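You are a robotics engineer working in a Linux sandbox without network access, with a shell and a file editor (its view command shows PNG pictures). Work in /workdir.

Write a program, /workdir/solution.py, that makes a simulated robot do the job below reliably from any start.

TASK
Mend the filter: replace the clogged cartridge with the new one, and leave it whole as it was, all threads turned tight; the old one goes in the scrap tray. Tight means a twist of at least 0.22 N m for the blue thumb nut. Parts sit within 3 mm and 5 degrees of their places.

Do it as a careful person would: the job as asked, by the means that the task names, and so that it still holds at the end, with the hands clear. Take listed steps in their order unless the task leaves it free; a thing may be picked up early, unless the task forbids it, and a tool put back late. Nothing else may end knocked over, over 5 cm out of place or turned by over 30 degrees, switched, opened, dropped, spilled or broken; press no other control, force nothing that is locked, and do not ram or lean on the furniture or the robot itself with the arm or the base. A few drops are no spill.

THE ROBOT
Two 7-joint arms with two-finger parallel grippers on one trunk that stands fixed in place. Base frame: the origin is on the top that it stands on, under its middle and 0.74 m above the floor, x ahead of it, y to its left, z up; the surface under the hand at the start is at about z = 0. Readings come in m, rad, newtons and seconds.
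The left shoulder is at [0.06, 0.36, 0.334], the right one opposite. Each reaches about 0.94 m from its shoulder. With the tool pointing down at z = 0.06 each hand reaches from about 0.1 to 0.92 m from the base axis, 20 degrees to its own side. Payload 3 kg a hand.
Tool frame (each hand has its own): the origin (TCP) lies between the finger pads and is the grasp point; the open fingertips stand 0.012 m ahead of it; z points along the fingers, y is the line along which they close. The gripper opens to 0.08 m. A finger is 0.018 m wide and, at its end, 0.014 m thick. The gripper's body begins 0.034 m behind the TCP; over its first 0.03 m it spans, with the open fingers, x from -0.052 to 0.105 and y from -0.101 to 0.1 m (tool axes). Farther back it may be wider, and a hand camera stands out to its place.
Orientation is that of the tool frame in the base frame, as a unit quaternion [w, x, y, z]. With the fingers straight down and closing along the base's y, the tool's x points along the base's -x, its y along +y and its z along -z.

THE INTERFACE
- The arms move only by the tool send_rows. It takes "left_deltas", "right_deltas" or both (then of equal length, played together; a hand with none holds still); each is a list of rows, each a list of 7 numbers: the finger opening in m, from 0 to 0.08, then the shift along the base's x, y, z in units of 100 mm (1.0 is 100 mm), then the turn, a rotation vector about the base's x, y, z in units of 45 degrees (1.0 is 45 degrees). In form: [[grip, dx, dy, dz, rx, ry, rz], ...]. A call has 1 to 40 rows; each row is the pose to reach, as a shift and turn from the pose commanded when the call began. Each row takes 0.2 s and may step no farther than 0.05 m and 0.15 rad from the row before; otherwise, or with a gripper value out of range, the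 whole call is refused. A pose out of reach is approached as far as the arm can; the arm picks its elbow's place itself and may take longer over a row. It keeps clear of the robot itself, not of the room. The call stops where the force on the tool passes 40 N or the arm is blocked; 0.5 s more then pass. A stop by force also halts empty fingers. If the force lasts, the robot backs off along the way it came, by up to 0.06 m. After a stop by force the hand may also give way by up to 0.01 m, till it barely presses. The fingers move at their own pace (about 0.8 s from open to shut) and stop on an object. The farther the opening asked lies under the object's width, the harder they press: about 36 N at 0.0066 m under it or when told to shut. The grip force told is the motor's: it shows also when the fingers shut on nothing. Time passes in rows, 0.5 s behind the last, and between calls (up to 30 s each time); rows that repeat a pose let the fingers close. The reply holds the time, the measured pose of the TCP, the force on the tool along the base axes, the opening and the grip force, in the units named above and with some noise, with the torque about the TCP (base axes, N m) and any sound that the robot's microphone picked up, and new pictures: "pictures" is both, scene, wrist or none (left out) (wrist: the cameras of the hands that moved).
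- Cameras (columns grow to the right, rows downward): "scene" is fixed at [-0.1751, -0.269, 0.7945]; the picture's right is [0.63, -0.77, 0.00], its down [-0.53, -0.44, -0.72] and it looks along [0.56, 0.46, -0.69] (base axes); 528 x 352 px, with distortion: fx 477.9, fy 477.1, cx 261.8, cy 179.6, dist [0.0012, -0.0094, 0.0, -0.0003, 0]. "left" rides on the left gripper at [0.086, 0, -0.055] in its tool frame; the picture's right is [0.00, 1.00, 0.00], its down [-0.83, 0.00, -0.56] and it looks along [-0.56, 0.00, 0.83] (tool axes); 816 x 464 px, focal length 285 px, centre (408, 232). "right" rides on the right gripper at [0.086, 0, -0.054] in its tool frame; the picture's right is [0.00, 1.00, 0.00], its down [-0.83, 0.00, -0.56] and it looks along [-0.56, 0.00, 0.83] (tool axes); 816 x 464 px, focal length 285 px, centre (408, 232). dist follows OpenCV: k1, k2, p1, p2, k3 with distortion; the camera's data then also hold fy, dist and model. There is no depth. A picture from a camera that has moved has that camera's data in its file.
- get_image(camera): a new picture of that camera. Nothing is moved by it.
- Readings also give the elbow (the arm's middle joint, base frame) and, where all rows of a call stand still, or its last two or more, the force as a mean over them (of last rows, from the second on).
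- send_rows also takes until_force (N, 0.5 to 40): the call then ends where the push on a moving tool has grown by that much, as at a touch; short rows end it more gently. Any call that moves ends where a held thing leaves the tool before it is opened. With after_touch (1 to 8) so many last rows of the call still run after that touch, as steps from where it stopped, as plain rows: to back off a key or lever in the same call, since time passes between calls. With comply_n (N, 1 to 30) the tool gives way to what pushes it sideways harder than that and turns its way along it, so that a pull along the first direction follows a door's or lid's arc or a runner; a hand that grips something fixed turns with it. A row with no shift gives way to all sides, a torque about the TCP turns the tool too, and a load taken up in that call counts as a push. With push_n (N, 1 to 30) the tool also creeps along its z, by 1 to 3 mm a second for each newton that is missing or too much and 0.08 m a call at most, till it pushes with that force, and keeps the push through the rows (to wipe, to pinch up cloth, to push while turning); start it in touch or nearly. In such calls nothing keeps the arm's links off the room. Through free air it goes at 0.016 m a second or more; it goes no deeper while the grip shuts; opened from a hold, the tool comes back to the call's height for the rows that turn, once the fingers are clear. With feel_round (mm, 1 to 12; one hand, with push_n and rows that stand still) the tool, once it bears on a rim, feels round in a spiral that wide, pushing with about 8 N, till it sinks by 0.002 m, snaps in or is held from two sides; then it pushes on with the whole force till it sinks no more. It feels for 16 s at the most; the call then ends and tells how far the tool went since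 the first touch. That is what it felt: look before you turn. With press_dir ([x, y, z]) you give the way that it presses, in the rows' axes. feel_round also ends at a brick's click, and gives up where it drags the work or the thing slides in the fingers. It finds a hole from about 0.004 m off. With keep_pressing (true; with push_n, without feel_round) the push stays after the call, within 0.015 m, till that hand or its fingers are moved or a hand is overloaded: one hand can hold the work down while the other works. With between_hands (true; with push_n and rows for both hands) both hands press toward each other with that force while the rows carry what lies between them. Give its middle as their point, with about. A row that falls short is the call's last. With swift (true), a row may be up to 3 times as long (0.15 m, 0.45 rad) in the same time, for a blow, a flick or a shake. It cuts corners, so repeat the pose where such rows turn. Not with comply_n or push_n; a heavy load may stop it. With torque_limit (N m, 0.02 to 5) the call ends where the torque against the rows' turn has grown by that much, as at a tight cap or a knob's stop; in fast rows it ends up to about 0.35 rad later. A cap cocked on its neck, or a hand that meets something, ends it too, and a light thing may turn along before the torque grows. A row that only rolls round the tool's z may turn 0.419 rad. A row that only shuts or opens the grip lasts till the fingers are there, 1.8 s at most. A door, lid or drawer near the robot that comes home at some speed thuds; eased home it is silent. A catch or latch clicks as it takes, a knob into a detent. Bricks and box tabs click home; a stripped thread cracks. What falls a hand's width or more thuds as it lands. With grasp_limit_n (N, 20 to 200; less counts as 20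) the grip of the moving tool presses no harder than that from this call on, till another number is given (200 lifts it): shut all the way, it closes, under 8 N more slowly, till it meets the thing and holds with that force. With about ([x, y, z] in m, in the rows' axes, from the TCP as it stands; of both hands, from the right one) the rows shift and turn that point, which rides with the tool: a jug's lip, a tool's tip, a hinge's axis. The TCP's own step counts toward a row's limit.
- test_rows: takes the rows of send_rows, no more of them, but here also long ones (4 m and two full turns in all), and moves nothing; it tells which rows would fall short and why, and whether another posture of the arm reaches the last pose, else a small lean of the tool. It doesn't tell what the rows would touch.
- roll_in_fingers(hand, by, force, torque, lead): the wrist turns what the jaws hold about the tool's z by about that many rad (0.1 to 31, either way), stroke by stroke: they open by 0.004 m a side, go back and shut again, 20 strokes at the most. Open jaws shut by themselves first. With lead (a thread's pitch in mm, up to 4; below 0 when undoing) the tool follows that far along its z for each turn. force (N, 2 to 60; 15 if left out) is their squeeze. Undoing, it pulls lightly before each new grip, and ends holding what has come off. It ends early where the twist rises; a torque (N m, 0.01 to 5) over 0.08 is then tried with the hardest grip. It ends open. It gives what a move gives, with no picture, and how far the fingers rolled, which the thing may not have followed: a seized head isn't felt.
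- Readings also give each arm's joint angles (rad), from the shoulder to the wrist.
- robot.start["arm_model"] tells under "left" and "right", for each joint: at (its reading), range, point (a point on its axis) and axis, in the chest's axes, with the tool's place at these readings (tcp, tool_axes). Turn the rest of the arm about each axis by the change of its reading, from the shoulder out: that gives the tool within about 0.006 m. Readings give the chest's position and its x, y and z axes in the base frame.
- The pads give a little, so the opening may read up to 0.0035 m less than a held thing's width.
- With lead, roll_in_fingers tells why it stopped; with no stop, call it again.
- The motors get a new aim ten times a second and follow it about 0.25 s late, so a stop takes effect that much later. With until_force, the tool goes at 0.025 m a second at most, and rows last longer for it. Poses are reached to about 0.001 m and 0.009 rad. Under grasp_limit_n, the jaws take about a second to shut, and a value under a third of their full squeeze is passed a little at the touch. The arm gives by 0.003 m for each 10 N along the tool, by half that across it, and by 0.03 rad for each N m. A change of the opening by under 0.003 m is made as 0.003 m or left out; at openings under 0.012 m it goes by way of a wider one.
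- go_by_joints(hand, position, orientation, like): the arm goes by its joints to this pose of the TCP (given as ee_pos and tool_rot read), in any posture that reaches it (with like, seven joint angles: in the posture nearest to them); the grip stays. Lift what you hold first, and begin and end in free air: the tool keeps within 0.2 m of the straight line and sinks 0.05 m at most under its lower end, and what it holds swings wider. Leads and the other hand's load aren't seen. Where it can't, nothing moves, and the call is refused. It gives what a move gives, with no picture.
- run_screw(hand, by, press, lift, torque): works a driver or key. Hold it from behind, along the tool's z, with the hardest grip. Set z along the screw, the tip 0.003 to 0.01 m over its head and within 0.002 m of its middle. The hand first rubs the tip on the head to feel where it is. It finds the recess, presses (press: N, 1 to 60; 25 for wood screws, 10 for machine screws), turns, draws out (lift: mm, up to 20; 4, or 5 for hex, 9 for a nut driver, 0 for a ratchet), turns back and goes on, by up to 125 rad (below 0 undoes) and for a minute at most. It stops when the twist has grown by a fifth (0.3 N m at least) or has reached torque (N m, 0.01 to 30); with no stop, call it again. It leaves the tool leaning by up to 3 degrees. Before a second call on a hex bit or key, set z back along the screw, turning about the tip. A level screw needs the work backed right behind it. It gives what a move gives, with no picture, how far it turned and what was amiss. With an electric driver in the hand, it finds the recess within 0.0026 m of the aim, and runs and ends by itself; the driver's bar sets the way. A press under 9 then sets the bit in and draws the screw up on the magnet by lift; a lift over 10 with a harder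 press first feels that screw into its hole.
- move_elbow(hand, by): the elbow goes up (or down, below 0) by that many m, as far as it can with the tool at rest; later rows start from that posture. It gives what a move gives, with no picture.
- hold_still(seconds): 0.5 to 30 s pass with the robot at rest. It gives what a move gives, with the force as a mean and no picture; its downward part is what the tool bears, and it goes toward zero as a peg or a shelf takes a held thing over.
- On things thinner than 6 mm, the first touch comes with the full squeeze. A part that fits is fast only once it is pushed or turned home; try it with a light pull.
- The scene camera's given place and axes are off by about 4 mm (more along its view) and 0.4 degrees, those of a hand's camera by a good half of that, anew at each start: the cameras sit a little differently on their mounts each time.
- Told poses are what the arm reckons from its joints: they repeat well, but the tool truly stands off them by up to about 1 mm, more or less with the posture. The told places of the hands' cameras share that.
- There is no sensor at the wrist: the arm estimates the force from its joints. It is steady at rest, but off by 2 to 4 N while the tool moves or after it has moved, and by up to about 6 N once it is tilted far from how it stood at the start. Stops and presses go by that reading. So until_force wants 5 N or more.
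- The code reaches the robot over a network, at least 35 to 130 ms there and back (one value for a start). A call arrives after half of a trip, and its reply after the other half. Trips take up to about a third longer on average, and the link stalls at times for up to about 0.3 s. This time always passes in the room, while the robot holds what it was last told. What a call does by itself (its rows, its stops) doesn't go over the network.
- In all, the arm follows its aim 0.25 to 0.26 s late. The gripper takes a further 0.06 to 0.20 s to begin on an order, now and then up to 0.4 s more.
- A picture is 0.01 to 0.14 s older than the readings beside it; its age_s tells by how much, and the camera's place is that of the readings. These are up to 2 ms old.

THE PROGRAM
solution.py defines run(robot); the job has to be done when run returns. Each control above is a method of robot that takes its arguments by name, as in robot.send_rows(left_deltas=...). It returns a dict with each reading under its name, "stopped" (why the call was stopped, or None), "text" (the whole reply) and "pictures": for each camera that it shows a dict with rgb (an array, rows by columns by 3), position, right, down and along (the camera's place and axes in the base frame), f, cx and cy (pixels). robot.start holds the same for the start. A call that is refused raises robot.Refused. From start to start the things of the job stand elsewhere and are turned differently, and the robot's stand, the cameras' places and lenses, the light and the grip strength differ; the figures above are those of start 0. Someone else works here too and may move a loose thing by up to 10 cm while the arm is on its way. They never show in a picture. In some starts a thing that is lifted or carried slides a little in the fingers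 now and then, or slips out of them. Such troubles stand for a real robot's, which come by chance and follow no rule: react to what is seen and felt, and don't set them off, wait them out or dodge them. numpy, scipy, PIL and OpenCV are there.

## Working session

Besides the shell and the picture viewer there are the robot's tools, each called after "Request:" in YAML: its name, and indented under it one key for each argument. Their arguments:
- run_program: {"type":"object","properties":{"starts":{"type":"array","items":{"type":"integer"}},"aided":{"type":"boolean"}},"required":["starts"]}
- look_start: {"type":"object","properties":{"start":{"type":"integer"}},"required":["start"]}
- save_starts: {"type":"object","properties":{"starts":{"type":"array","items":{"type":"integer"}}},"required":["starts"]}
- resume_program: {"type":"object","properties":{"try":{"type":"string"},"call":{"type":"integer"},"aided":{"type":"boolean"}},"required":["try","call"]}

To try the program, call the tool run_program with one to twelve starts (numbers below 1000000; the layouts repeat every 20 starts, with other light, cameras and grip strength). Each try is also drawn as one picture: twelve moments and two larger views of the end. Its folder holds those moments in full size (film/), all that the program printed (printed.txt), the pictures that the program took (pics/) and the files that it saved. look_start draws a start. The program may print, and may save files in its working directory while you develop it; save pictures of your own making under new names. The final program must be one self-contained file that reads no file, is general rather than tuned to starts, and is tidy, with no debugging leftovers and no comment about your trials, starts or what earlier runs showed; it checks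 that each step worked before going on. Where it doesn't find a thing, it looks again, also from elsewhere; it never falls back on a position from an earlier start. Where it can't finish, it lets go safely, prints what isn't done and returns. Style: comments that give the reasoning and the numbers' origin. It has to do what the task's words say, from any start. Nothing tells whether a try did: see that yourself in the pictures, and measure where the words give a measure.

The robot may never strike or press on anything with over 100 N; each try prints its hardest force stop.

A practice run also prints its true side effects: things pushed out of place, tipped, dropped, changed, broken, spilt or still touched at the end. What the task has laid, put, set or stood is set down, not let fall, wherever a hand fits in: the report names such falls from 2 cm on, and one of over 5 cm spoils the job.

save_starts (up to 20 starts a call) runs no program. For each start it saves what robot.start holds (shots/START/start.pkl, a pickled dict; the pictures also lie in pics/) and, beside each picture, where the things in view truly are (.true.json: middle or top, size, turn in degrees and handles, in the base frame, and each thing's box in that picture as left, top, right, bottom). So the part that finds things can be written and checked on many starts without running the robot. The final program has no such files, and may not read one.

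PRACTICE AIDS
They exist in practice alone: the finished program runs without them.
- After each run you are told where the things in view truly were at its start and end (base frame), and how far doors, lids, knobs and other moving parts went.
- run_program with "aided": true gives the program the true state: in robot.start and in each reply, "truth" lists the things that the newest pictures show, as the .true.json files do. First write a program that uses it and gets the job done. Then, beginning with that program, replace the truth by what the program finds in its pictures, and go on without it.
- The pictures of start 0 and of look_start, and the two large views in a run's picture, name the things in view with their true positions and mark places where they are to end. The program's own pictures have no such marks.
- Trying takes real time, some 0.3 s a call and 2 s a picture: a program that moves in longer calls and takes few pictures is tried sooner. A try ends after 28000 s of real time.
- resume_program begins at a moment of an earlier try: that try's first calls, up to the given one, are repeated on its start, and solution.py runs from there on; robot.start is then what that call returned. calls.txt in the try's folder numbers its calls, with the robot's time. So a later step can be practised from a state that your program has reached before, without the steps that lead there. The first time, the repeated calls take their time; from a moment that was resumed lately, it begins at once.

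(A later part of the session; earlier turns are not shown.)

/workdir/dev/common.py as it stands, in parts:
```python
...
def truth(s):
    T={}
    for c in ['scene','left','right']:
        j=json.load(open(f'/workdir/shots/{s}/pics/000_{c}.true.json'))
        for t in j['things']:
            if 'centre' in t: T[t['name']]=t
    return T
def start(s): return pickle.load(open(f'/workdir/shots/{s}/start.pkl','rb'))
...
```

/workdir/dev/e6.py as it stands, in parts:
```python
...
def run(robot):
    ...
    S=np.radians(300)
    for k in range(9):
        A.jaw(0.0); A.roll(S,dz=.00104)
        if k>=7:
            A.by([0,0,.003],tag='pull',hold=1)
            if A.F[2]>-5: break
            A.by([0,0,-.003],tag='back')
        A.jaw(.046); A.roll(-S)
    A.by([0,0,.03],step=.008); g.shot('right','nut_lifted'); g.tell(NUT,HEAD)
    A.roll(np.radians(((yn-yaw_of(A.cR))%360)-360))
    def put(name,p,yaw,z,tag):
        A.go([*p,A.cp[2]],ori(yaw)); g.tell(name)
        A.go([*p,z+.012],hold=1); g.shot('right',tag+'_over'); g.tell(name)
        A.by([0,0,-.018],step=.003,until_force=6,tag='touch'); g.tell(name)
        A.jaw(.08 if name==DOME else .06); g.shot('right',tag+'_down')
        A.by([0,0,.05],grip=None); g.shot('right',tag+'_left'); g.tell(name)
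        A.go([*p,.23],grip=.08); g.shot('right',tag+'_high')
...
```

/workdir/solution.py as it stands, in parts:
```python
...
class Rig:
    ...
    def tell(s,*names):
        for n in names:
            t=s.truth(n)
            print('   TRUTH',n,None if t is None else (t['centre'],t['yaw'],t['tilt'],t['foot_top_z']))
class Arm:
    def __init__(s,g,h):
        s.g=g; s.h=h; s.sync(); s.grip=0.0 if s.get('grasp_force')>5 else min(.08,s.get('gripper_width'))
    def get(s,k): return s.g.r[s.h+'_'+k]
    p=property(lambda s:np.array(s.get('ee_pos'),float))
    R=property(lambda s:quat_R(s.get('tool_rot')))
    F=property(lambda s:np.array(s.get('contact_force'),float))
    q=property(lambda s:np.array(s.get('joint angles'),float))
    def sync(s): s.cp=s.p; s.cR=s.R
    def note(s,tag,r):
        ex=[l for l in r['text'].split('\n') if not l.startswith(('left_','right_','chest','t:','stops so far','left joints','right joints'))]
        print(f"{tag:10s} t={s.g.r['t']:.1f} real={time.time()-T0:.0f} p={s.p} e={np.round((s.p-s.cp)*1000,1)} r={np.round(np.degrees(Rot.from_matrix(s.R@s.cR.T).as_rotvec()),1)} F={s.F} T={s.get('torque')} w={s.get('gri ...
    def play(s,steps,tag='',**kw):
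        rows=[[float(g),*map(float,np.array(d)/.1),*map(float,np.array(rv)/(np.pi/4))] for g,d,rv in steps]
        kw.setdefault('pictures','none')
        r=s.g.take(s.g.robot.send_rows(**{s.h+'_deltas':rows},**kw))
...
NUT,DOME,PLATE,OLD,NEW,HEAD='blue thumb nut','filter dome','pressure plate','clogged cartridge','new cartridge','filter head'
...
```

View /workdir/dev/m_right.png

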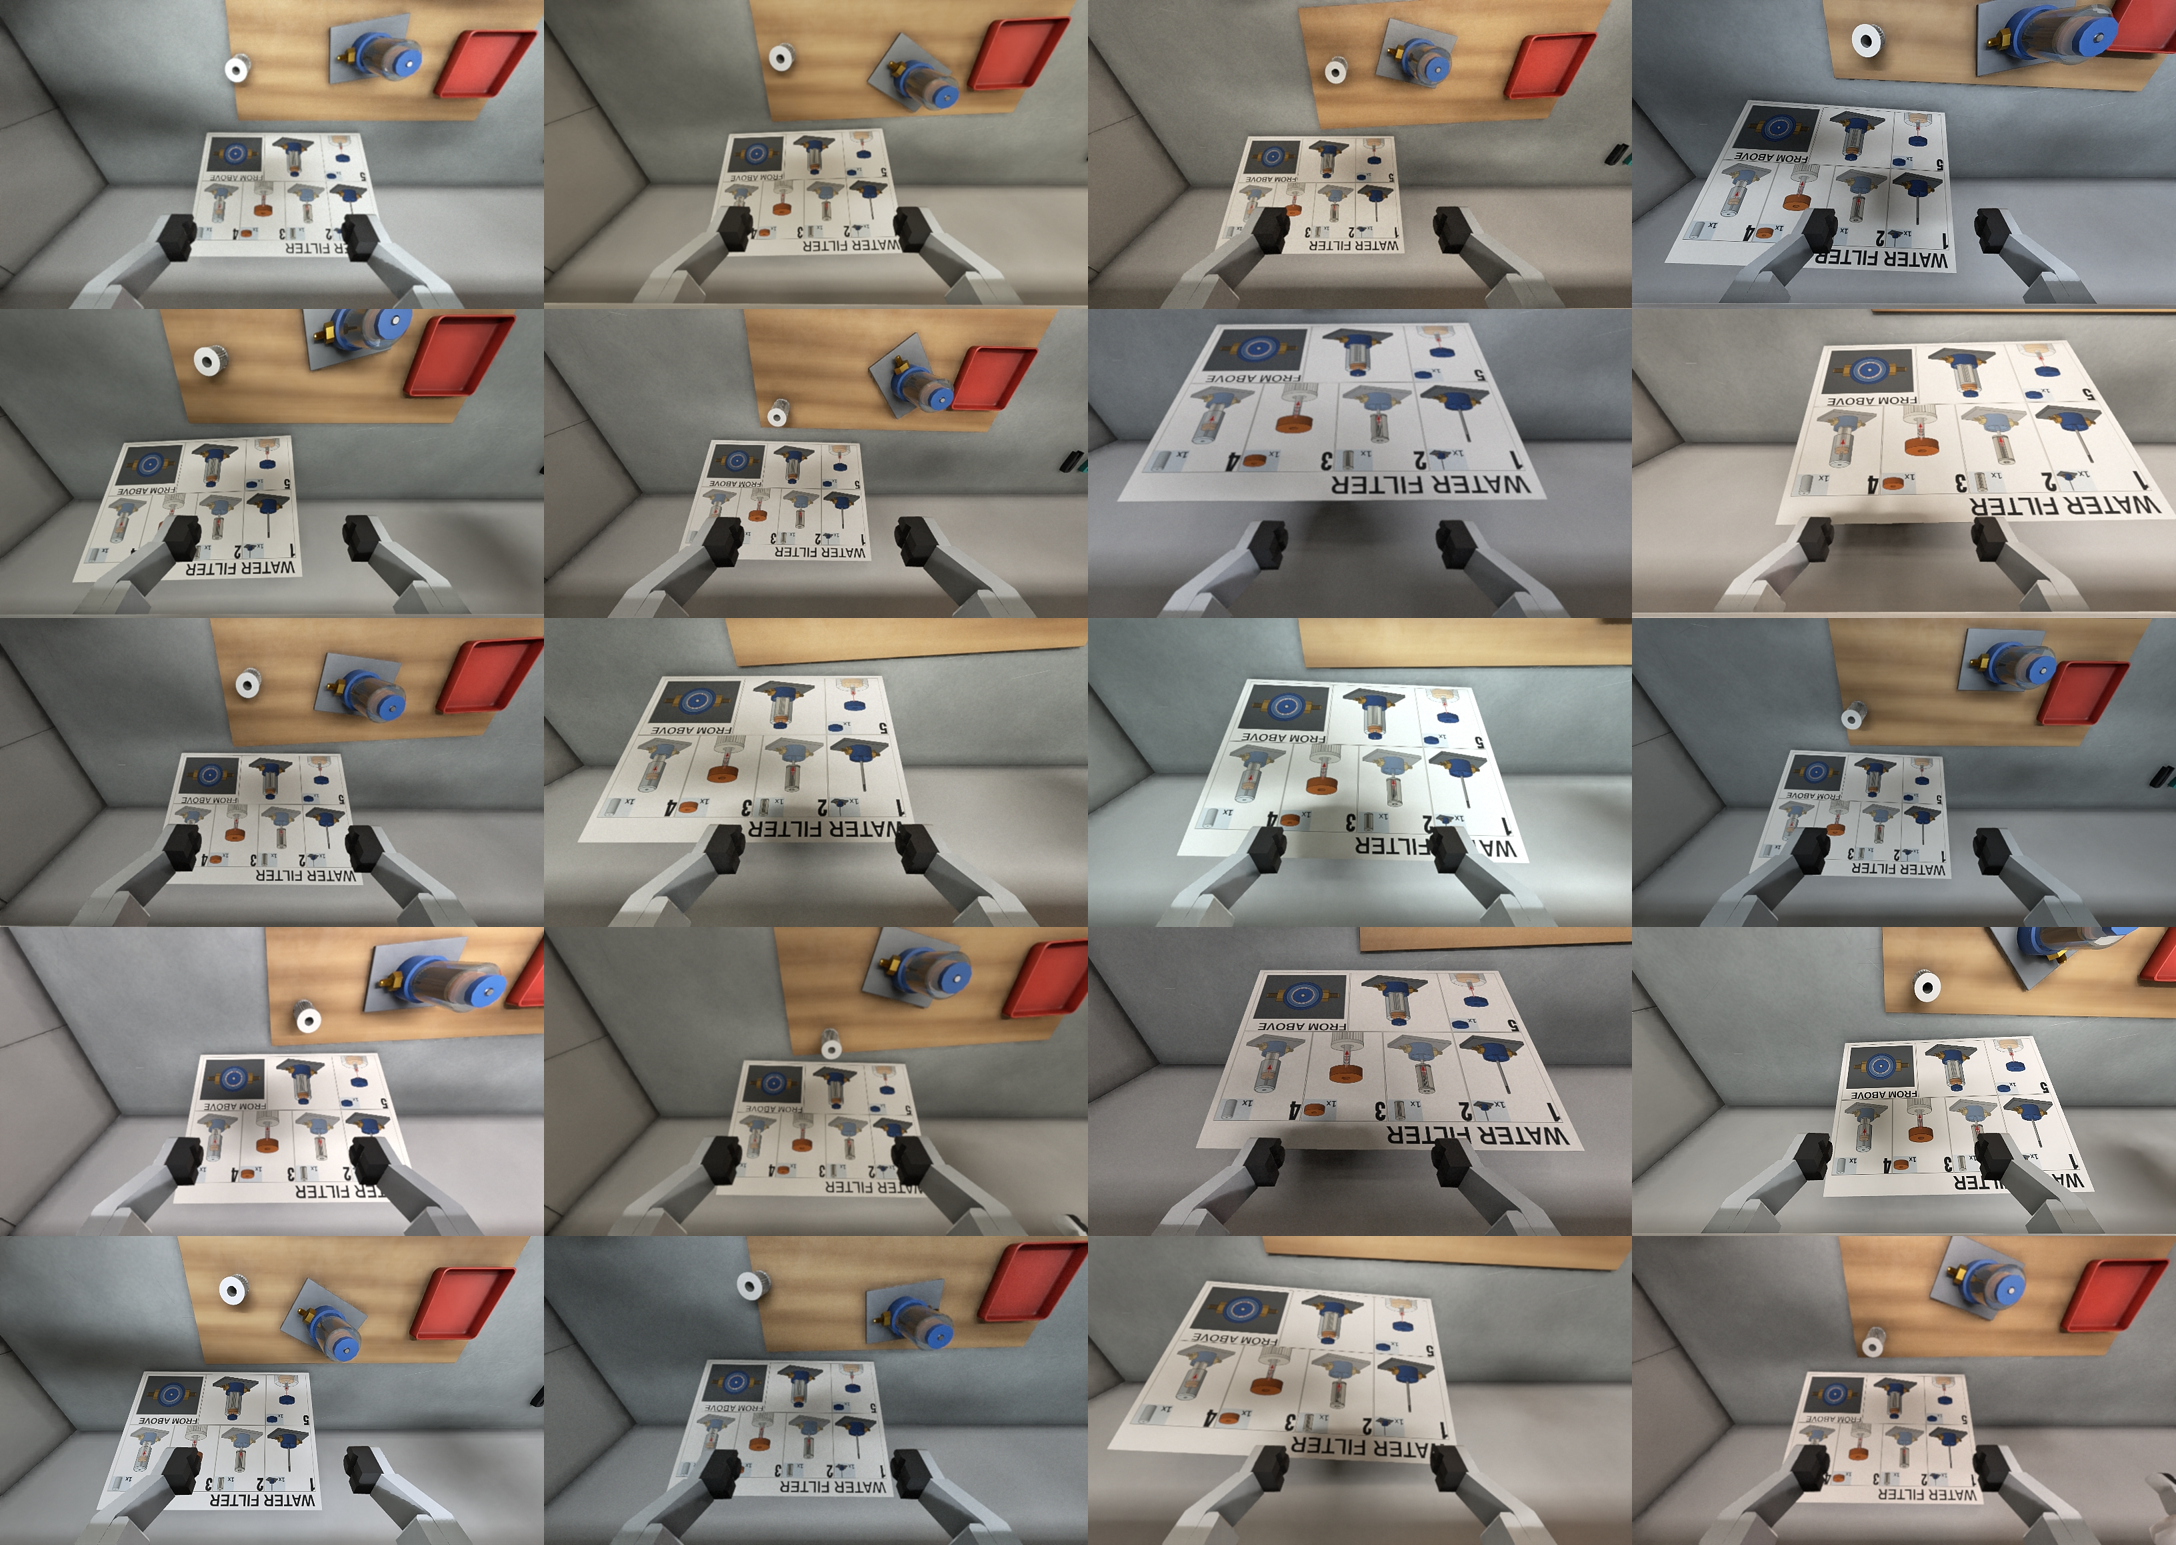

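```bash
cd /workdir; python - <<'E'
import sys; sys.path.insert(0,'dev')
from common import *
for s in range(20):
    T=truth(s); o=[]
    for n in ('filter head','new cartridge','scrap tray','filter board'):
        if n in T:
            c=T[n]['centre']; o.append(f"{n[:10]} ({c[0]:.3f},{c[1]:.3f}) r={np.hypot(c[0]-.06,c[1]+.36):.2f} y{T[n]['yaw']:.0f}")
    print(s,' | '.join(o))
E
```

```text
0 filter hea (0.294,0.206) r=0.61 y-81 | new cartri (0.319,-0.058) r=0.40 y34 | scrap tray (0.321,0.455) r=0.86 y-90 | filter boa (0.321,0.230) r=0.65 y-90
1 filter hea (0.399,0.076) r=0.55 y-120 | new cartri (0.354,-0.197) r=0.34 y-169 | scrap tray (0.357,0.280) r=0.71 y-88 | filter boa (0.366,0.055) r=0.52 y-88
2 filter hea (0.333,-0.076) r=0.39 y-103 | new cartri (0.354,-0.244) r=0.32 y-145 | scrap tray (0.356,0.220) r=0.65 y-87 | filter boa (0.367,-0.004) r=0.47 y-87
3 filter hea (0.406,0.194) r=0.65 y-79 | new cartri (0.413,-0.060) r=0.46 y-137 | scrap tray (0.368,0.396) r=0.82 y-93 | filter boa (0.358,0.172) r=0.61 y-93
4 filter hea (0.306,0.066) r=0.49 y-76 | new cartri (0.355,-0.173) r=0.35 y36 | scrap tray (0.357,0.271) r=0.70 y-90 | filter boa (0.356,0.046) r=0.50 y-90
5 filter hea (0.373,0.018) r=0.49 y-142 | new cartri (0.436,-0.273) r=0.39 y25 | scrap tray (0.371,0.201) r=0.64 y-91
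6 filter hea (0.392,0.002) r=0.49 y-84 | new cartri (0.403,-0.266) r=0.36 y-70 | scrap tray (0.350,0.213) r=0.64 y-88 | filter boa (0.359,-0.012) r=0.46 y-88
7 filter hea (0.344,0.009) r=0.47 y-41 | new cartri (0.347,-0.294) r=0.29 y115 | scrap tray (0.371,0.205) r=0.64 y-90
8 filter hea (0.374,0.021) r=0.49 y-96 | new cartri (0.360,-0.195) r=0.34 y18 | scrap tray (0.353,0.275) r=0.70 y-87 | filter boa (0.366,0.051) r=0.51 y-87
9 filter hea (0.320,0.072) r=0.50 y-78 | new cartri (0.390,-0.228) r=0.36 y-117 | scrap tray (0.362,0.285) r=0.71 y-87 | filter boa (0.373,0.060) r=0.52 y-87
10 filter hea (0.326,0.050) r=0.49 y-92 | new cartri (0.341,-0.168) r=0.34 y109 | scrap tray (0.373,0.266) r=0.70 y-90 | filter boa (0.374,0.041) r=0.51 y-90
11 filter hea (0.310,0.011) r=0.45 y-91 | new cartri (0.410,-0.292) r=0.36 y112 | scrap tray (0.371,0.205) r=0.64 y-90 | filter boa (0.371,-0.020) r=0.46 y-90
12 filter hea (0.380,-0.084) r=0.42 y-85 | new cartri (0.440,-0.275) r=0.39 y111 | scrap tray (0.359,0.188) r=0.62 y-87
13 filter hea (0.334,-0.111) r=0.37 y-103 | new cartri (0.472,-0.257) r=0.42 y12 | scrap tray (0.351,0.177) r=0.61 y-86 | filter boa (0.367,-0.048) r=0.44 y-86
14 filter hea (0.353,-0.024) r=0.45 y-108 | new cartri (0.398,-0.231) r=0.36 y-171 | scrap tray (0.374,0.219) r=0.66 y-88
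15 filter hea (0.350,-0.059) r=0.42 y-134 | new cartri (0.427,-0.240) r=0.39 y39 | scrap tray (0.359,0.222) r=0.65 y-91
16 filter hea (0.355,0.144) r=0.58 y-118 | new cartri (0.287,-0.030) r=0.40 y51 | scrap tray (0.321,0.405) r=0.81 y-90 | filter boa (0.321,0.180) r=0.60 y-90
17 filter hea (0.403,0.072) r=0.55 y-82 | new cartri (0.345,-0.221) r=0.32 y-74 | scrap tray (0.348,0.300) r=0.72 y-89 | filter boa (0.352,0.075) r=0.52 y-89
18 filter hea (0.361,0.082) r=0.53 y-113 | new cartri (0.342,-0.232) r=0.31 y165 | scrap tray (0.368,0.282) r=0.71 y-92 | filter boa (0.359,0.058) r=0.51 y-92
19 filter hea (0.332,0.005) r=0.46 y-109 | new cartri (0.444,-0.199) r=0.42 y137 | scrap tray (0.361,0.280) r=0.71 y-89 | filter boa (0.364,0.055) r=0.51 y-89
```

```bash
cd /workdir; python - <<'E'
import sys; sys.path.insert(0,'dev')
from common import *
for s in (1,):
    m=start(s)['arm_model']['right']
    print(m.keys() if isinstance(m,dict) else type(m))
    for k,v in m.items():
        if isinstance(v,list) and isinstance(v[0],dict):
            for j in v: print(j)
        else: print(k,v)
for s in range(0,20,3): print(start(s)['chest position'])
E
sed -n 1,200p dev/e4.py | grep -n test_rows | head -3; grep -h -i "fall\|short" runs/*/printed.txt | head -5 | cut -c1-400
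```

```text
dict_keys(['at', 'range', 'point', 'axis', 'slides', 'tcp', 'tool_axes'])
at [0.74229, -0.48956, -0.10786, 2.3452, -0.05184, 1.28474, 0.66183]
range [[-2.86234, 2.86234], [-1.72788, 1.72788], [-2.86234, 2.86234], [0.10472, 3.03687], [-2.86234, 2.86234], [-0.57596, 3.12414], [-3.64774, 2.07694]]
point [[0.06, -0.36, 0.0], [0.06, -0.36, 0.0], [-0.0495, -0.4604, 0.2789], [0.0098, -0.4181, 0.3175], [0.3214, -0.1807, 0.2879], [0.3214, -0.1807, 0.2879], [0.3907, -0.1266, 0.1808]]
axis [[0.0, 0.0, 1.0], [-0.676, 0.7369, 0.0], [-0.3465, -0.3179, 0.8825], [-0.6021, 0.7968, 0.0506], [0.7565, 0.5896, -0.283], [-0.6146, 0.7889, 0.0009], [-0.0011, 0.0002, -1.0]]
slides [False, False, False, False, False, False, False]
tcp [0.3906, -0.1266, 0.0808]
tool_axes [[-1.0, 0.0, 0.0011], [0.0, 1.0, 0.0002], [-0.0011, 0.0002, -1.0]]
[0.0002, -0.0001, 0.334]
[-0.0001, -0.0001, 0.334]
[-0.0002, 0.0001, 0.3343]
[0.0001, 0.0001, 0.334]
[-0.0, 0.0002, 0.334]
[-0.0, 0.0001, 0.334]
[-0.0001, 0.0, 0.334]
```

```bash
cd /workdir; cat > dev/wrap.py <<'E'


# ---- development wrapper (never part of the final file) ----
import pickle as _pk, time as _tm, traceback as _tb
_run = run
_T0 = _tm.time()
DEV = {'truth': {}, 'tag': '', 'n': 0, 'state': {}}
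_SHORT = {'blue thumb nut': 'nut', 'filter dome': 'dome', 'pressure plate': 'plate', 'clogged cartridge': 'old', 'new cartridge': 'new', 'filter head': 'head', 'scrap tray': 'tray', 'filter board': 'board'}
class _Spy:
    def __init__(s, robot):
        s.r = robot; s.start = robot.start; s.Refused = robot.Refused; s.calls = 0; s.told = {}
        s.eat(robot.start)
    def eat(s, r):
        DEV['state'].update({k: v for k, v in r.items() if k not in ('pictures', 'arm_model', 'truth')})
        out = []
        for t in r.get('truth', []) or []:
            n = _SHORT.get(t['name'])
            if n and 'centre' in t:
                DEV['truth'][n] = t
                o = s.told.get(n)
                if o is not None and (np.abs(np.array(o['centre']) - t['centre']).max() > .0015 or abs(o['tilt'] - t['tilt']) > 1.5 or (n in ('head', 'tray') and abs(o['yaw'] - t['yaw']) > 1.5)):
                    out.append(f"{n}={t['centre']} tilt {t['tilt']} yaw {t['yaw']}"); s.told[n] = t
                elif o is None: s.told[n] = t
        return out
    def __getattr__(s, name):
        f = getattr(s.r, name)
        def call(**kw):
            import sys as _s
            fr = _s._getframe(1); who = []
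            while fr and len(who) < 4 and fr.f_code.co_name != 'run':
                who.append(fr.f_code.co_name); fr = fr.f_back
            try: r = f(**kw)
            except s.Refused as e:
                print('   REFUSED', name, e); raise
            s.calls += 1
            ch = s.eat(r); S = DEV['state']
            if name == 'get_image':
                DEV['n'] += 1; cam = kw['camera']
                _pk.dump({'pic': r['pictures'][cam], 'r': dict(S), 'truth': dict(DEV['truth']), 'cam': cam, 'call': s.calls}, open(f"shot_{DEV['n']:03d}_{DEV['tag'] or '-'.join(who[1:3])}.pkl", 'wb'))
                print(f"  #{s.calls} shot {DEV['n']} {DEV['tag']}", *(['||'] + ch if ch else [])); DEV['tag'] = ''
                return r
            h = 'left' if 'left_deltas' in kw or kw.get('hand') == 'left' else 'right'
            ex = [l.split('; the commanded')[0] for l in r['text'].split('\n') if not l.startswith(('left_', 'right_', 'chest', 't:', 'stops so far', 'left joints', 'right joints'))]
            q = S[h + '_joint angles']
            print(f"  #{s.calls} t={S['t']:.0f}/{_tm.time() - _T0:.0f} {h[0]} {'<'.join(who[1:])} p={np.round(np.array(S[h + '_ee_pos']) * 1000, 1).tolist()} F={list(S[h + '_contact_force'])} w={S[h + '_gripper_width']} q4={q[3]:.2f} q7={q[6]:.2f} el={np.round(S[h + '_elbow'], 2).tolist()}".replace('np.float64', ''), *ex, *(['||'] + ch if ch else []))
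            return r
        return call
def run(robot):
    try: _run(_Spy(robot))
    except Exception: print('CRASH', _tb.format_exc())
E
cat > dev/e9.py <<'E'
import numpy as np
from collections import namedtuple
from scipy.spatial.transform import Rotation as Rot
UP=np.array([0,0,1.]); BOARD_Z=.009; ROD_TOP=.174
Part=namedtuple('Part','name radius height seat grip')
NUT=Part('nut',.018,.016,.156,-.002); DOME=Part('dome',.029,.097,.059,-.010); PLATE=Part('plate',.019,.012,.137,.0015)
OLD=Part('old',.0205,.078,.059,.0045); NEW=Part('new',.0205,.078,.059,.0045)
SH=np.array([.06,-.36,.334])
def frame(yaw,tilt=0.): return Rot.from_euler('yz',[tilt,yaw]).as_matrix()@np.diag([-1.,1,-1])
class Trouble(Exception): pass
class Dropped(Exception): pass
class Arm:
    def __init__(s,robot,side):
        s.robot,s.side=robot,side; s.read=dict(robot.start); s.grip=.08; s.yaw=0.; s.sync()
    def get(s,k): return np.array(s.read[f'{s.side}_{k}'],float)
    @property
    def rot(s): return Rot.from_quat(np.roll(s.get('tool_rot'),-1)).as_matrix()
    def sync(s):
        s.p,s.R=s.get('ee_pos'),s.rot
        yaw=np.arctan2(-s.R[0,1],s.R[1,1])
        guess=np.arctan2(s.p[1]-SH[1],s.p[0]-SH[0])-s.get('joint angles')[6] if s.side=='right' else 0
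        s.yaw=guess+(yaw-guess+np.pi)%(2*np.pi)-np.pi
        s.tilt=np.arctan2(s.R[2,0],-s.R[2,2])
    def send(s,shifts,turns,**kw):
        rows=[[float(s.grip),*map(float,d/.1),*map(float,r/(np.pi/4))] for d,r in zip(shifts,turns)]
        r=s.robot.send_rows(**{s.side+'_deltas':rows},pictures='none',**kw); s.read.update(r)
        s.p=s.p+shifts[-1]; s.R=Rot.from_rotvec(turns[-1]).as_matrix()@s.R
        if r['stopped'] or 'push_n' in kw: s.sync()
        return r['stopped']
    def move(s,p=None,yaw=None,tilt=None,grip=None,step=.035,rest=0,**kw):
        p=s.p if p is None else np.array(p,float); yaw=s.yaw if yaw is None else yaw; tilt=s.tilt if tilt is None else tilt
        if grip is not None: s.grip=grip
        if abs(yaw-s.yaw)>2.8:
            stop=s.move((p+s.p)/2,(yaw+s.yaw)/2,(tilt+s.tilt)/2,step=step,**kw)
            if stop: return stop
        turn=Rot.from_matrix(frame(yaw,tilt)@s.R.T).magnitude()
        n=int(min(40-rest,max(1,np.ceil(np.linalg.norm(p-s.p)/step),np.ceil(max(turn,np.hypot(yaw-s.yaw,tilt-s.tilt))/.12))))
        ks=[min(k,n)/n for k in range(1,n+rest+1)]
        shifts=[(p-s.p)*k for k in ks]
        turns=[Rot.from_matrix(frame(s.yaw+(yaw-s.yaw)*k,s.tilt+(tilt-s.tilt)*k)@s.R.T).as_rotvec() for k in ks]
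        s.yaw,s.tilt=yaw,tilt
        return s.send(shifts,turns,**kw)
    def go(s,*a,**kw):
        stop=s.move(*a,**kw)
        if stop: raise Trouble(stop)
    def rise(s,z,**kw): s.go([*s.p[:2],z],**kw)
    def roll(s,a,dz=0,pace=.41,**kw):
        n=int(np.ceil(abs(a)/pace)); ks=np.arange(1,n+1)/n; s.yaw+=a
        return s.send([UP*dz*k for k in ks],[-s.R[:,2]*a*k for k in ks],**kw)
    def jaws(s,w):
        s.grip=w; s.send([np.zeros(3)],[np.zeros(3)]); return float(s.get('gripper_width'))
    def shot(s,tag):
        DEV['tag']=tag; s.read.update(s.robot.get_image(camera=s.side))
def ring(c,r,z,n=12):
    a=np.arange(n)*2*np.pi/n; return np.c_[c[0]+r*np.cos(a),c[1]+r*np.sin(a),np.full(n,z)]
def rect(c,yaw,a,b,z):
    u=np.linspace(-1,1,9); P=np.vstack([np.c_[u*a,u*0+b*k] for k in(-1,1)]+[np.c_[u*0+a*k,u*b] for k in(-1,1)])
    return np.c_[P@np.array([[np.cos(yaw),np.sin(yaw)],[-np.sin(yaw),np.cos(yaw)]])+c[:2],np.full(len(P),z)]
def clearance(pts,p,R,w):
    q=np.abs((pts-p)@R-0); t=(pts-p)@R; best=1
    for lo,hi in (((-.009,-w/2-.016,-.012),(.009,w/2+.016,.012)),((-.012,-w/2-.032,-.034),(.012,w/2+.032,-.012)),((-.052,-.101,-.2),(.105,.101,-.034))):
        best=min(best,np.linalg.norm(np.maximum(np.maximum(np.array(lo)-t,t-hi),0),axis=1).min())
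    return best
def span(p,R):
    v=p-.207*R[:,2]-SH; a=v@R[:,2]
    return np.hypot(a,np.linalg.norm(v-a*R[:,2])-.088)
def az(p): return np.arctan2(p[1]-SH[1],p[0]-SH[0])
T=lambda n:DEV['truth'][n]
def run(robot):
    L=Arm(robot,'left'); A=Arm(robot,'right')
    for a in (L,A): a.rise(.32)
    L.go([.44,.36,.32]); L.go([.36,.68,.32])
    A.go([.30,.09,.33],0,0,rest=1); A.shot('survey')
    B=T('board'); bc=np.array(B['centre'][:2]); by=np.radians(B['yaw']+90)
    ex=np.array([np.cos(by),np.sin(by)]); ey=np.array([-ex[1],ex[0]])
    A.go([.42,bc[1]-.1,.33],rest=1); A.shot('survey')
    H=lambda:np.array(T('head')['centre'][:2])
    loose=[NEW]
    def obstacles(skip=(),head=True):
        h=H(); hy=np.radians(T('head')['yaw'])
        P=[rect(np.array(T('tray')['centre']),np.radians(T('tray')['yaw']),.065,.065,.039)]
        P+=[rect(h,hy,.075,.055,.02),rect(h,hy,.07,.012,.055),ring(h,.036,.07)]+[ring(h,.029,z) for z in(.1,.13,.156)]+[ring(h,.004,.174,4)]
        for z in np.arange(0,.27,.03): P.append(np.array([[*(bc+ex*(.16+.7*z)+ey*v),z] for v in np.arange(-.45,.35,.02)]))
        for q in loose:
            if q not in skip:
                c=T(q.name)['centre']; P+=[ring(c,q.radius,z) for z in np.arange(BOARD_Z+q.height,BOARD_Z,-.025)]
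        return np.vstack(P)
    def yaws(p): return az(p)+np.radians(np.arange(-80,100,15))
    def spot(part,extra=None):
        P=obstacles(); best=None; z=BOARD_Z+part.height+part.grip
        if extra is not None: P=np.vstack([P,extra])
        for u in np.arange(-.12+part.radius,.121-part.radius,.012):
            for v in np.arange(-.295+part.radius,.296-part.radius,.012):
                p=np.r_[bc+u*ex+v*ey,z]
                if not .25<span(p,frame(0))<.62: continue
                gap=np.hypot(*(P[:,:2]-p[:2]).T).min()-part.radius
                if gap<.015 or max(abs(np.array(T('tray')['centre'][:2])-p[:2]))<.07: continue
                for y in yaws(p):
                    m=min(gap-.01,clearance(P,p,frame(y),2*part.radius+.022))
                    sc=min(m,.03)-.03*np.hypot(*(p[:2]-H()))-.003*abs(y)
                    if best is None or sc>best[0]: best=(sc,p,y,m)
        print('spot',part.name,best); return best[1],best[2]
    def check(part):
        t=T(part.name); c=np.array(t['centre']); loc=(c-A.get('ee_pos'))@A.rot
        print(f"   INHAND {part.name} {np.round(loc*1000,1).tolist()} tilt {t['tilt']}"); return c
    def put(part,p,yaw,floor=BOARD_Z):
        A.go([*p[:2],A.p[2]],yaw); A.shot(part.name+'_carried'); c=check(part)
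        off=A.get('ee_pos')-c
        A.go(np.r_[p[:2],floor+part.height/2+.012]+off); check(part)
        A.move(A.p-UP*.02,step=.003,until_force=6)
        A.jaws(min(.08,2*part.radius+.022)); A.rise(A.p[2]+.04,rest=1); A.shot(part.name+'_left'); A.rise(.21,grip=.08)
    def take(part,yaw,tilt=0.):
        z=part.seat+part.height+part.grip
        A.go([*H(),.21],yaw,tilt,grip=.08,rest=1); A.shot(part.name+'_on')
        h=H(); A.go([*h,z+.03],grip=min(.08,2*part.radius+.024)); A.go([*h,z],step=.015,rest=1)
        A.jaws(0.); A.shot(part.name+'_grip'); check(part)
        A.rise(z+.01,step=.004); A.rise(z+ROD_TOP-part.seat+.012,step=.02); A.shot(part.name+'_lifted'); check(part)
    def pick(part):
        for k in range(4):
            t=T(part.name); p=np.r_[t['centre'][:2],t['foot_top_z'][1]+part.grip]
            if 10<t['tilt']: raise Trouble('lying')
            P=obstacles([part]); w=min(.08,2*part.radius+.022); best=None
            for tilt in np.radians([0,15,-15,30,-30]):
                for y in yaws(p):
                    R=frame(y,tilt)
                    if not .235<span(p,R)<.69: continue
                    sc=min(.025,clearance(P,p,R,w))-.003*abs(y)-.03*abs(tilt)
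                    if best is None or sc>best[0]: best=(sc,y,tilt)
            print('pick',part.name,best)
            A.go([*p[:2],.21],best[1],best[2],rest=1); A.shot(part.name+'_high')
            if np.hypot(*(np.array(T(part.name)['centre'][:2])-p[:2]))>.003: print('MOVED'); continue
            A.go(p+UP*.04,rest=1); A.shot(part.name+'_pre')
            if np.hypot(*(np.array(T(part.name)['centre'][:2])-p[:2]))>.003: print('MOVED'); A.rise(.21); continue
            A.go(p,grip=w,step=.015,rest=1); A.shot(part.name+'_at')
            if np.hypot(*(np.array(T(part.name)['centre'][:2])-p[:2]))>.003: print('MOVED'); A.rise(.21); continue
            A.jaws(0.); A.shot(part.name+'_grip'); check(part)
            A.rise(p[2]+ROD_TOP-BOARD_Z+.015); loose.remove(part); return
    def fit(part,seat,yaw=None):
        A.go([*H(),A.p[2]],yaw,rest=1); A.shot(part.name+'_held'); c=check(part)
        off=A.get('ee_pos')-c+UP*part.height/2; h=H()
        A.go(np.r_[h,ROD_TOP+.005]+off,rest=2)
        for k in range(5):
            A.move([*A.p[:2],seat+off[2]-.004],step=.005,until_force=7); check(part)
            if A.get('ee_pos')[2]-off[2]<seat+.0012: break
            A.send([np.zeros(3)]*3,[np.zeros(3)]*3,push_n=6,feel_round=3,press_dir=[0,0,-1]); check(part)
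            if A.get('ee_pos')[2]-off[2]<seat+.0012: break
        A.shot(part.name+'_seated')
        A.jaws(min(.08,2*part.radius+.016))
    try:
        pn,yn=spot(NUT)
        y0=az(H())-1.55
        A.go([*H(),.30],0,0,rest=1); A.shot('above')
        A.go([*H(),.30],y0+3.1,rest=1); A.shot('cal')
        h=H()
        A.go([*h,.205],rest=1); A.shot('cal')
        for k in range(2): A.roll(-1.55); A.shot('cal')
        A.roll(A.get('joint angles')[6]-1.75)
        if np.hypot(*(H()-h))>.003: print('MOVED'); h=H(); A.go([*h,.205])
        A.go([*h,.170],grip=.05,step=.015,rest=1); A.shot('nut_at')
        S=np.radians(300)
        for k in range(10):
            A.jaws(0.); A.roll(S,dz=.00104)
            if k>=6:
                A.rise(A.p[2]+.003,rest=1)
                if A.get('contact_force')[2]>-5: break
                A.rise(A.p[2]-.003)
            A.jaws(.046); A.roll(-S)
        A.rise(.205,step=.008); A.shot('nut_lifted'); check(NUT)
        A.roll(yn-A.yaw)
        put(NUT,pn,yn); loose.append(NUT)
        pp,yp=spot(PLATE)
        R=frame(yp); keep=np.array([pp+R@[u,v,0] for u in np.linspace(-.045,.1,8) for v in np.linspace(-.095,.095,9)]); keep[:,2]=0
        pd,yd=spot(DOME,keep)
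        take(DOME,0); put(DOME,pd,yd); loose.append(DOME)
        pp,yp=spot(PLATE)
        take(PLATE,0); put(PLATE,pp,yp); loose.append(PLATE)
        tr=np.array(T('tray')['centre']); tilt=next(t for t in np.radians([0,15,30,40]) if span(np.r_[tr[:2],.0955],frame(az(tr),-t))<.69 or t>.6)
        print('tilt',tilt,span(np.r_[tr[:2],.0955],frame(az(tr),-tilt)))
        take(OLD,az(H()) if tilt else 0,-tilt); put(OLD,np.array(T('tray')['centre']),az(tr) if tilt else az(tr)-1,.013)
        A.go([*H(),.21],0,0,rest=1); A.shot('bare')
        for part in (NEW,PLATE,DOME):
            pick(part); fit(part,part.seat,0 if abs(A.tilt)<.05 else None); A.rise(.21,rest=1); A.shot(part.name+'_done')
        pick(NUT); fit(NUT,.163,az(H())+3.0)
        A.go([*H(),.177],grip=.046); A.roll(A.get('joint angles')[6]+3.15); A.shot('nut_on')
        for k in range(10):
            A.jaws(0.)
            if A.roll(-S,dz=-.00104,torque_limit=.3,pace=.41 if k<5 else .2): break
            A.jaws(.046); A.roll(S)
        for k in range(2):
            A.read.update(robot.roll_in_fingers(hand='right',by=3,force=20,lead=1.25,torque=.4)); A.sync(); A.grip=.05
        print('   NUT',T('nut'))
        A.rise(.205,rest=1); A.shot('nut_done')
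    except Trouble as e:
        print('TROUBLE',e)
        A.read.update(robot.hold_still(seconds=2)); A.shot('trouble'); A.move([*A.p[:2],max(A.p[2],.25)]); A.shot('trouble')
    A.move([.30,bc[1],.33],0,0,grip=.08,rest=1); A.shot('final')
E
cat dev/e9.py dev/wrap.py > solution.py; python -c "import ast;ast.parse(open('solution.py').read())"
```

```text
(no output)
```

Request:
run_program:
  starts: [0,7]
  aided: true

```text
start 0: the program ran to its end; ended at 358 s after 225 calls; force stops 0; side effects: none; picture: runs/010_start0/film.png
truly, at the start (base frame, m): filter head middle [0.294, 0.206, 0.092], turned -81.0 degrees; new cartridge middle [0.319, -0.058, 0.048], turned 34.0 degrees; pressure plate middle [0.294, 0.206, 0.143], turned -81.0 degrees; filter dome middle [0.294, 0.206, 0.108], turned -81.0 degrees; blue thumb nut middle [0.294, 0.206, 0.164], turned -81.0 degrees; clogged cartridge middle [0.294, 0.206, 0.098], turned -81.0 degrees; scrap tray top [0.321, 0.455, 0.013], turned 90.0 degrees; scrap tray middle [0.321, 0.455, 0.024], turned -90.0 degrees; filter board middle [0.321, 0.23, 0.005], turned -90.0 degrees; filter leaflet middle [0.59, 0.04, 0.133], turned -90.0 degrees
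truly, at the end (base frame, m): filter head middle [0.294, 0.206, 0.092], turned -81.0 degrees; new cartridge middle [0.294, 0.206, 0.098], turned -11.0 degrees; pressure plate middle [0.294, 0.206, 0.143], turned -96.0 degrees; filter dome middle [0.294, 0.206, 0.107], turned -81.0 degrees; blue thumb nut middle [0.294, 0.206, 0.164], turned 120.0 degrees; clogged cartridge middle [0.321, 0.455, 0.052], turned -76.0 degrees; scrap tray top [0.321, 0.455, 0.013], turned 90.0 degrees; filter board middle [0.321, 0.23, 0.005], turned -90.0 degrees; folded orange t-shirt middle [0.301, 0.89, 0.031], turned -89.0 degrees; scrap tray middle [0.321, 0.455, 0.024], turned -90.0 degrees; folded orange t-shirt middle [0.311, 0.894, 0.01], turned -91.0 degrees; black peg middle [0.557, 0.84, 0.008], turned -82.0 degrees; filter leaflet middle [0.59, 0.04, 0.133], turned -90.0 degrees; teal peg middle [0.557, 0.905, 0.008], turned -96.0 degrees
7 q7=1.71 el=[0.16, -0.19, 0.59]
  #207 t=293/463 r jaws p=[294.5, 205.9, 171.6] F=[1.1, -1.6, 0.9] w=0.0459 q4=1.97 q7=1.71 el=[0.16, -0.19, 0.59]
  #208 t=296/465 r roll p=[294.4, 206.2, 172.2] F=[0.3, -2.2, 1.2] w=0.0459 q4=1.92 q7=-3.10 el=[0.3, -0.24, 0.53]
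  #209 t=297/467 r jaws p=[294.2, 206.1, 172.2] F=[0.6, -3.0, 0.5] w=0.0348 q4=1.92 q7=-3.10 el=[0.3, -0.24, 0.53]
  #210 t=303/483 r roll p=[294.2, 206.0, 171.1] F=[1.2, -0.8, 1.7] w=0.0348 q4=1.98 q7=1.72 el=[0.16, -0.19, 0.59] || nut=[0.294, 0.206, 0.165] tilt 0 yaw 147.0
  #211 t=304/485 r jaws p=[294.2, 206.0, 171.0] F=[1.9, -1.1, 1.6] w=0.0459 q4=1.98 q7=1.72 el=[0.16, -0.19, 0.59]
  #212 t=308/487 r roll p=[294.6, 205.6, 171.0] F=[1.7, -1.5, 1.9] w=0.0459 q4=1.91 q7=-3.10 el=[0.29, -0.24, 0.53]
  #213 t=309/488 r jaws p=[294.3, 205.9, 171.3] F=[1.8, -2.1, 2.6] w=0.0352 q4=1.92 q7=-3.10 el=[0.29, -0.24, 0.53]
  #214 t=315/508 r roll p=[294.3, 206.0, 170.3] F=[0.0, -1.0, 1.1] w=0.0352 q4=1.98 q7=1.72 el=[0.17, -0.19, 0.59]
  #215 t=316/509 r jaws p=[294.3, 206.0, 170.2] F=[0.7, -1.5, 1.5] w=0.0459 q4=1.98 q7=1.71 el=[0.17, -0.19, 0.59]
  #216 t=320/511 r roll p=[294.0, 205.5, 170.2] F=[1.7, -1.3, 1.3] w=0.0459 q4=1.92 q7=-3.10 el=[0.3, -0.24, 0.53]
  #217 t=321/514 r jaws p=[294.3, 205.5, 170.2] F=[1.5, -1.2, 1.4] w=0.0329 q4=1.92 q7=-3.09 el=[0.3, -0.24, 0.53]
  #218 t=323/522 r roll p=[293.7, 205.8, 169.8] F=[2.3, -1.8, 2.7] w=0.0329 q4=1.94 q7=-1.82 el=[0.25, -0.23, 0.56] stopped in row 9 (right hand): the torque grew by the amount asked
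  #219 t=336/548 r  p=[293.8, 206.0, 169.4] F=[2.6, -2.2, -0.7] w=0.0511 q4=1.94 q7=-1.76 el=[0.25, -0.23, 0.56] fingers rolled: 0.017 strokes: 2 stopped: the twist at the wrist rose to the torque asked for
  #220 t=350/574 r  p=[293.5, 205.9, 169.1] F=[0.9, -0.8, 1.2] w=0.0511 q4=1.95 q7=-1.68 el=[0.25, -0.22, 0.56] fingers rolled: 0.017 strokes: 2 stopped: the twist at the wrist rose to the torque asked for
   NUT {'name': 'blue thumb nut', 'centre': [0.294, 0.206, 0.164], 'size': [0.036, 0.036, 0.016], 'yaw': 120.0, 'tilt': 0, 'foot_top_z': [0.156, 0.172]}
  #221 t=351/575 r move<go<rise p=[293.3, 205.8, 205.0] F=[2.3, -1.3, 0.9] w=0.0511 q4=1.94 q7=-1.72 el=[0.24, -0.23, 0.58]
  #222 shot 56 nut_done
  #223 t=354/578 r move<move p=[296.7, 217.9, 267.8] F=[0.7, -1.6, -1.0] w=0.0799 q4=1.84 q7=-0.26 el=[0.18, -0.23, 0.6]
  #224 t=358/580 r move p=[300.3, 229.7, 330.3] F=[0.9, -3.0, 0.1] w=0.0799 q4=1.71 q7=1.28 el=[0.15, -0.22, 0.61]
  #225 shot 57 final

start 7: the program ran to its end; ended at 385 s after 226 calls; force stops 0; side effects: none; picture: runs/010_start7/film.png
truly, at the start (base frame, m): filter head middle [0.344, 0.009, 0.092], turned -41.0 degrees; new cartridge middle [0.347, -0.294, 0.048], turned 115.0 degrees; pressure plate middle [0.344, 0.009, 0.143], turned -41.0 degrees; filter dome middle [0.344, 0.009, 0.108], turned -41.0 degrees; blue thumb nut middle [0.344, 0.009, 0.164], turned -41.0 degrees; clogged cartridge middle [0.344, 0.009, 0.098], turned -41.0 degrees; scrap tray top [0.371, 0.205, 0.013], turned 90.0 degrees; filter leaflet middle [0.645, -0.205, 0.133], turned -89.0 degrees; scrap tray middle [0.371, 0.205, 0.024], turned -90.0 degrees
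truly, at the end (base frame, m): filter head middle [0.344, 0.009, 0.092], turned -41.0 degrees; new cartridge middle [0.343, 0.009, 0.098], turned 115.0 degrees; pressure plate middle [0.344, 0.009, 0.143], turned -23.0 degrees; filter dome middle [0.344, 0.009, 0.107], turned -41.0 degrees; blue thumb nut middle [0.344, 0.009, 0.164], turned 147.0 degrees; clogged cartridge middle [0.371, 0.205, 0.052], turned -37.0 degrees; scrap tray top [0.371, 0.205, 0.013], turned 90.0 degrees; folded orange t-shirt middle [0.351, 0.64, 0.031], turned -89.0 degrees; folded orange t-shirt middle [0.361, 0.644, 0.01], turned -91.0 degrees; filter board middle [0.371, -0.02, 0.005], turned -90.0 degrees; orange t-shirt middle [0.104, 0.684, 0.036], its own corners (two of the hem, then the upper outer ends) [[0.025, 0.68, 0.005], [0.097, 0.688, 0.005], [0.153, 0.586, 0.005], [0.049, 0.761, 0.005]], the middle of its top edge [0.188, 0.661, 0.009], 20% lying open; scrap tray middle [0.371, 0.205, 0.024], turned -90.0 degrees; peg tin middle [0.606, 0.75, 0.028], turned 90.0 degrees; white wash basket middle [0.101, 0.675, 0.04], turned -90.0 degrees; teal peg middle [0.607, 0.655, 0.008], turned -96.0 degrees; black peg middle [0.607, 0.59, 0.008], turned -82.0 degrees
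l=[0.12, -0.29, 0.65]
  #207 t=315/477 r jaws p=[344.0, 8.6, 172.7] F=[1.3, -0.8, 1.6] w=0.0351 q4=2.52 q7=-3.16 el=[0.12, -0.29, 0.65]
  #208 t=320/491 r roll p=[344.1, 8.9, 171.6] F=[0.9, -0.3, 2.2] w=0.0351 q4=2.51 q7=2.07 el=[0.12, -0.29, 0.65]
  #209 t=321/492 r jaws p=[344.1, 8.9, 171.5] F=[1.1, -0.4, 2.2] w=0.0459 q4=2.51 q7=2.07 el=[0.12, -0.29, 0.65]
  #210 t=324/494 r roll p=[343.8, 8.6, 171.3] F=[0.4, -0.7, -0.1] w=0.0459 q4=2.52 q7=-3.16 el=[0.12, -0.29, 0.65]
  #211 t=326/497 r jaws p=[343.8, 8.5, 171.4] F=[0.5, -0.6, 0.0] w=0.0351 q4=2.52 q7=-3.16 el=[0.12, -0.29, 0.65]
  #212 t=335/523 r roll p=[344.2, 8.3, 170.3] F=[2.7, 1.0, 1.2] w=0.0348 q4=2.51 q7=2.08 el=[0.12, -0.29, 0.65] || nut=[0.344, 0.009, 0.165] tilt 0 yaw 168.0
  #213 t=336/525 r jaws p=[344.1, 8.2, 170.3] F=[2.5, 0.0, 1.4] w=0.0459 q4=2.52 q7=2.08 el=[0.12, -0.29, 0.65]
  #214 t=339/527 r roll p=[344.3, 8.6, 170.6] F=[1.2, -1.3, 0.9] w=0.0459 q4=2.52 q7=-3.16 el=[0.12, -0.29, 0.65]
  #215 t=341/531 r jaws p=[344.2, 8.7, 170.5] F=[0.7, 0.1, 1.4] w=0.0329 q4=2.52 q7=-3.15 el=[0.12, -0.29, 0.65]
  #216 t=347/554 r roll p=[344.0, 8.7, 169.7] F=[3.1, -0.3, 0.8] w=0.0329 q4=2.51 q7=2.09 el=[0.12, -0.29, 0.65]
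  #217 t=348/556 r jaws p=[343.9, 8.6, 169.6] F=[2.0, -1.1, 0.8] w=0.0459 q4=2.52 q7=2.08 el=[0.12, -0.29, 0.65]
  #218 t=351/558 r roll p=[343.9, 9.0, 169.7] F=[1.4, -0.1, 1.0] w=0.0459 q4=2.52 q7=-3.16 el=[0.12, -0.29, 0.65]
  #219 t=353/560 r jaws p=[344.3, 8.9, 169.6] F=[0.6, -0.4, 2.3] w=0.0351 q4=2.52 q7=-3.15 el=[0.12, -0.29, 0.65]
  #220 t=355/567 r roll p=[344.4, 8.5, 169.5] F=[1.3, 0.5, 0.5] w=0.0351 q4=2.52 q7=-2.11 el=[0.12, -0.29, 0.65] stopped in row 6 (right hand): the torque grew by the amount asked
  #221 t=370/597 r  p=[343.5, 8.6, 168.5] F=[1.3, 0.0, 0.7] w=0.0537 q4=2.51 q7=-2.00 el=[0.12, -0.29, 0.65] fingers rolled: 0.716 strokes: 2 stopped: the twist at the wrist rose to the torque asked for
  #222 t=382/629 r  p=[344.2, 8.5, 169.4] F=[1.3, -0.2, 0.3] w=0.0513 q4=2.51 q7=0.98 el=[0.12, -0.29, 0.65] fingers rolled: 3.002 strokes: 2
   NUT {'name': 'blue thumb nut', 'centre': [0.344, 0.009, 0.164], 'size': [0.036, 0.036, 0.016], 'yaw': 147.0, 'tilt': 0, 'foot_top_z': [0.156, 0.172]}
  #223 t=383/630 r move<go<rise p=[343.8, 8.5, 205.5] F=[1.5, 0.3, 0.8] w=0.0513 q4=2.50 q7=0.94 el=[0.09, -0.3, 0.65]
  #224 shot 56 nut_done
  #225 t=385/631 r move p=[299.5, -19.9, 330.8] F=[1.6, -0.8, 1.5] w=0.0799 q4=2.49 q7=0.82 el=[-0.01, -0.37, 0.65]
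  #226 shot 57 final
```

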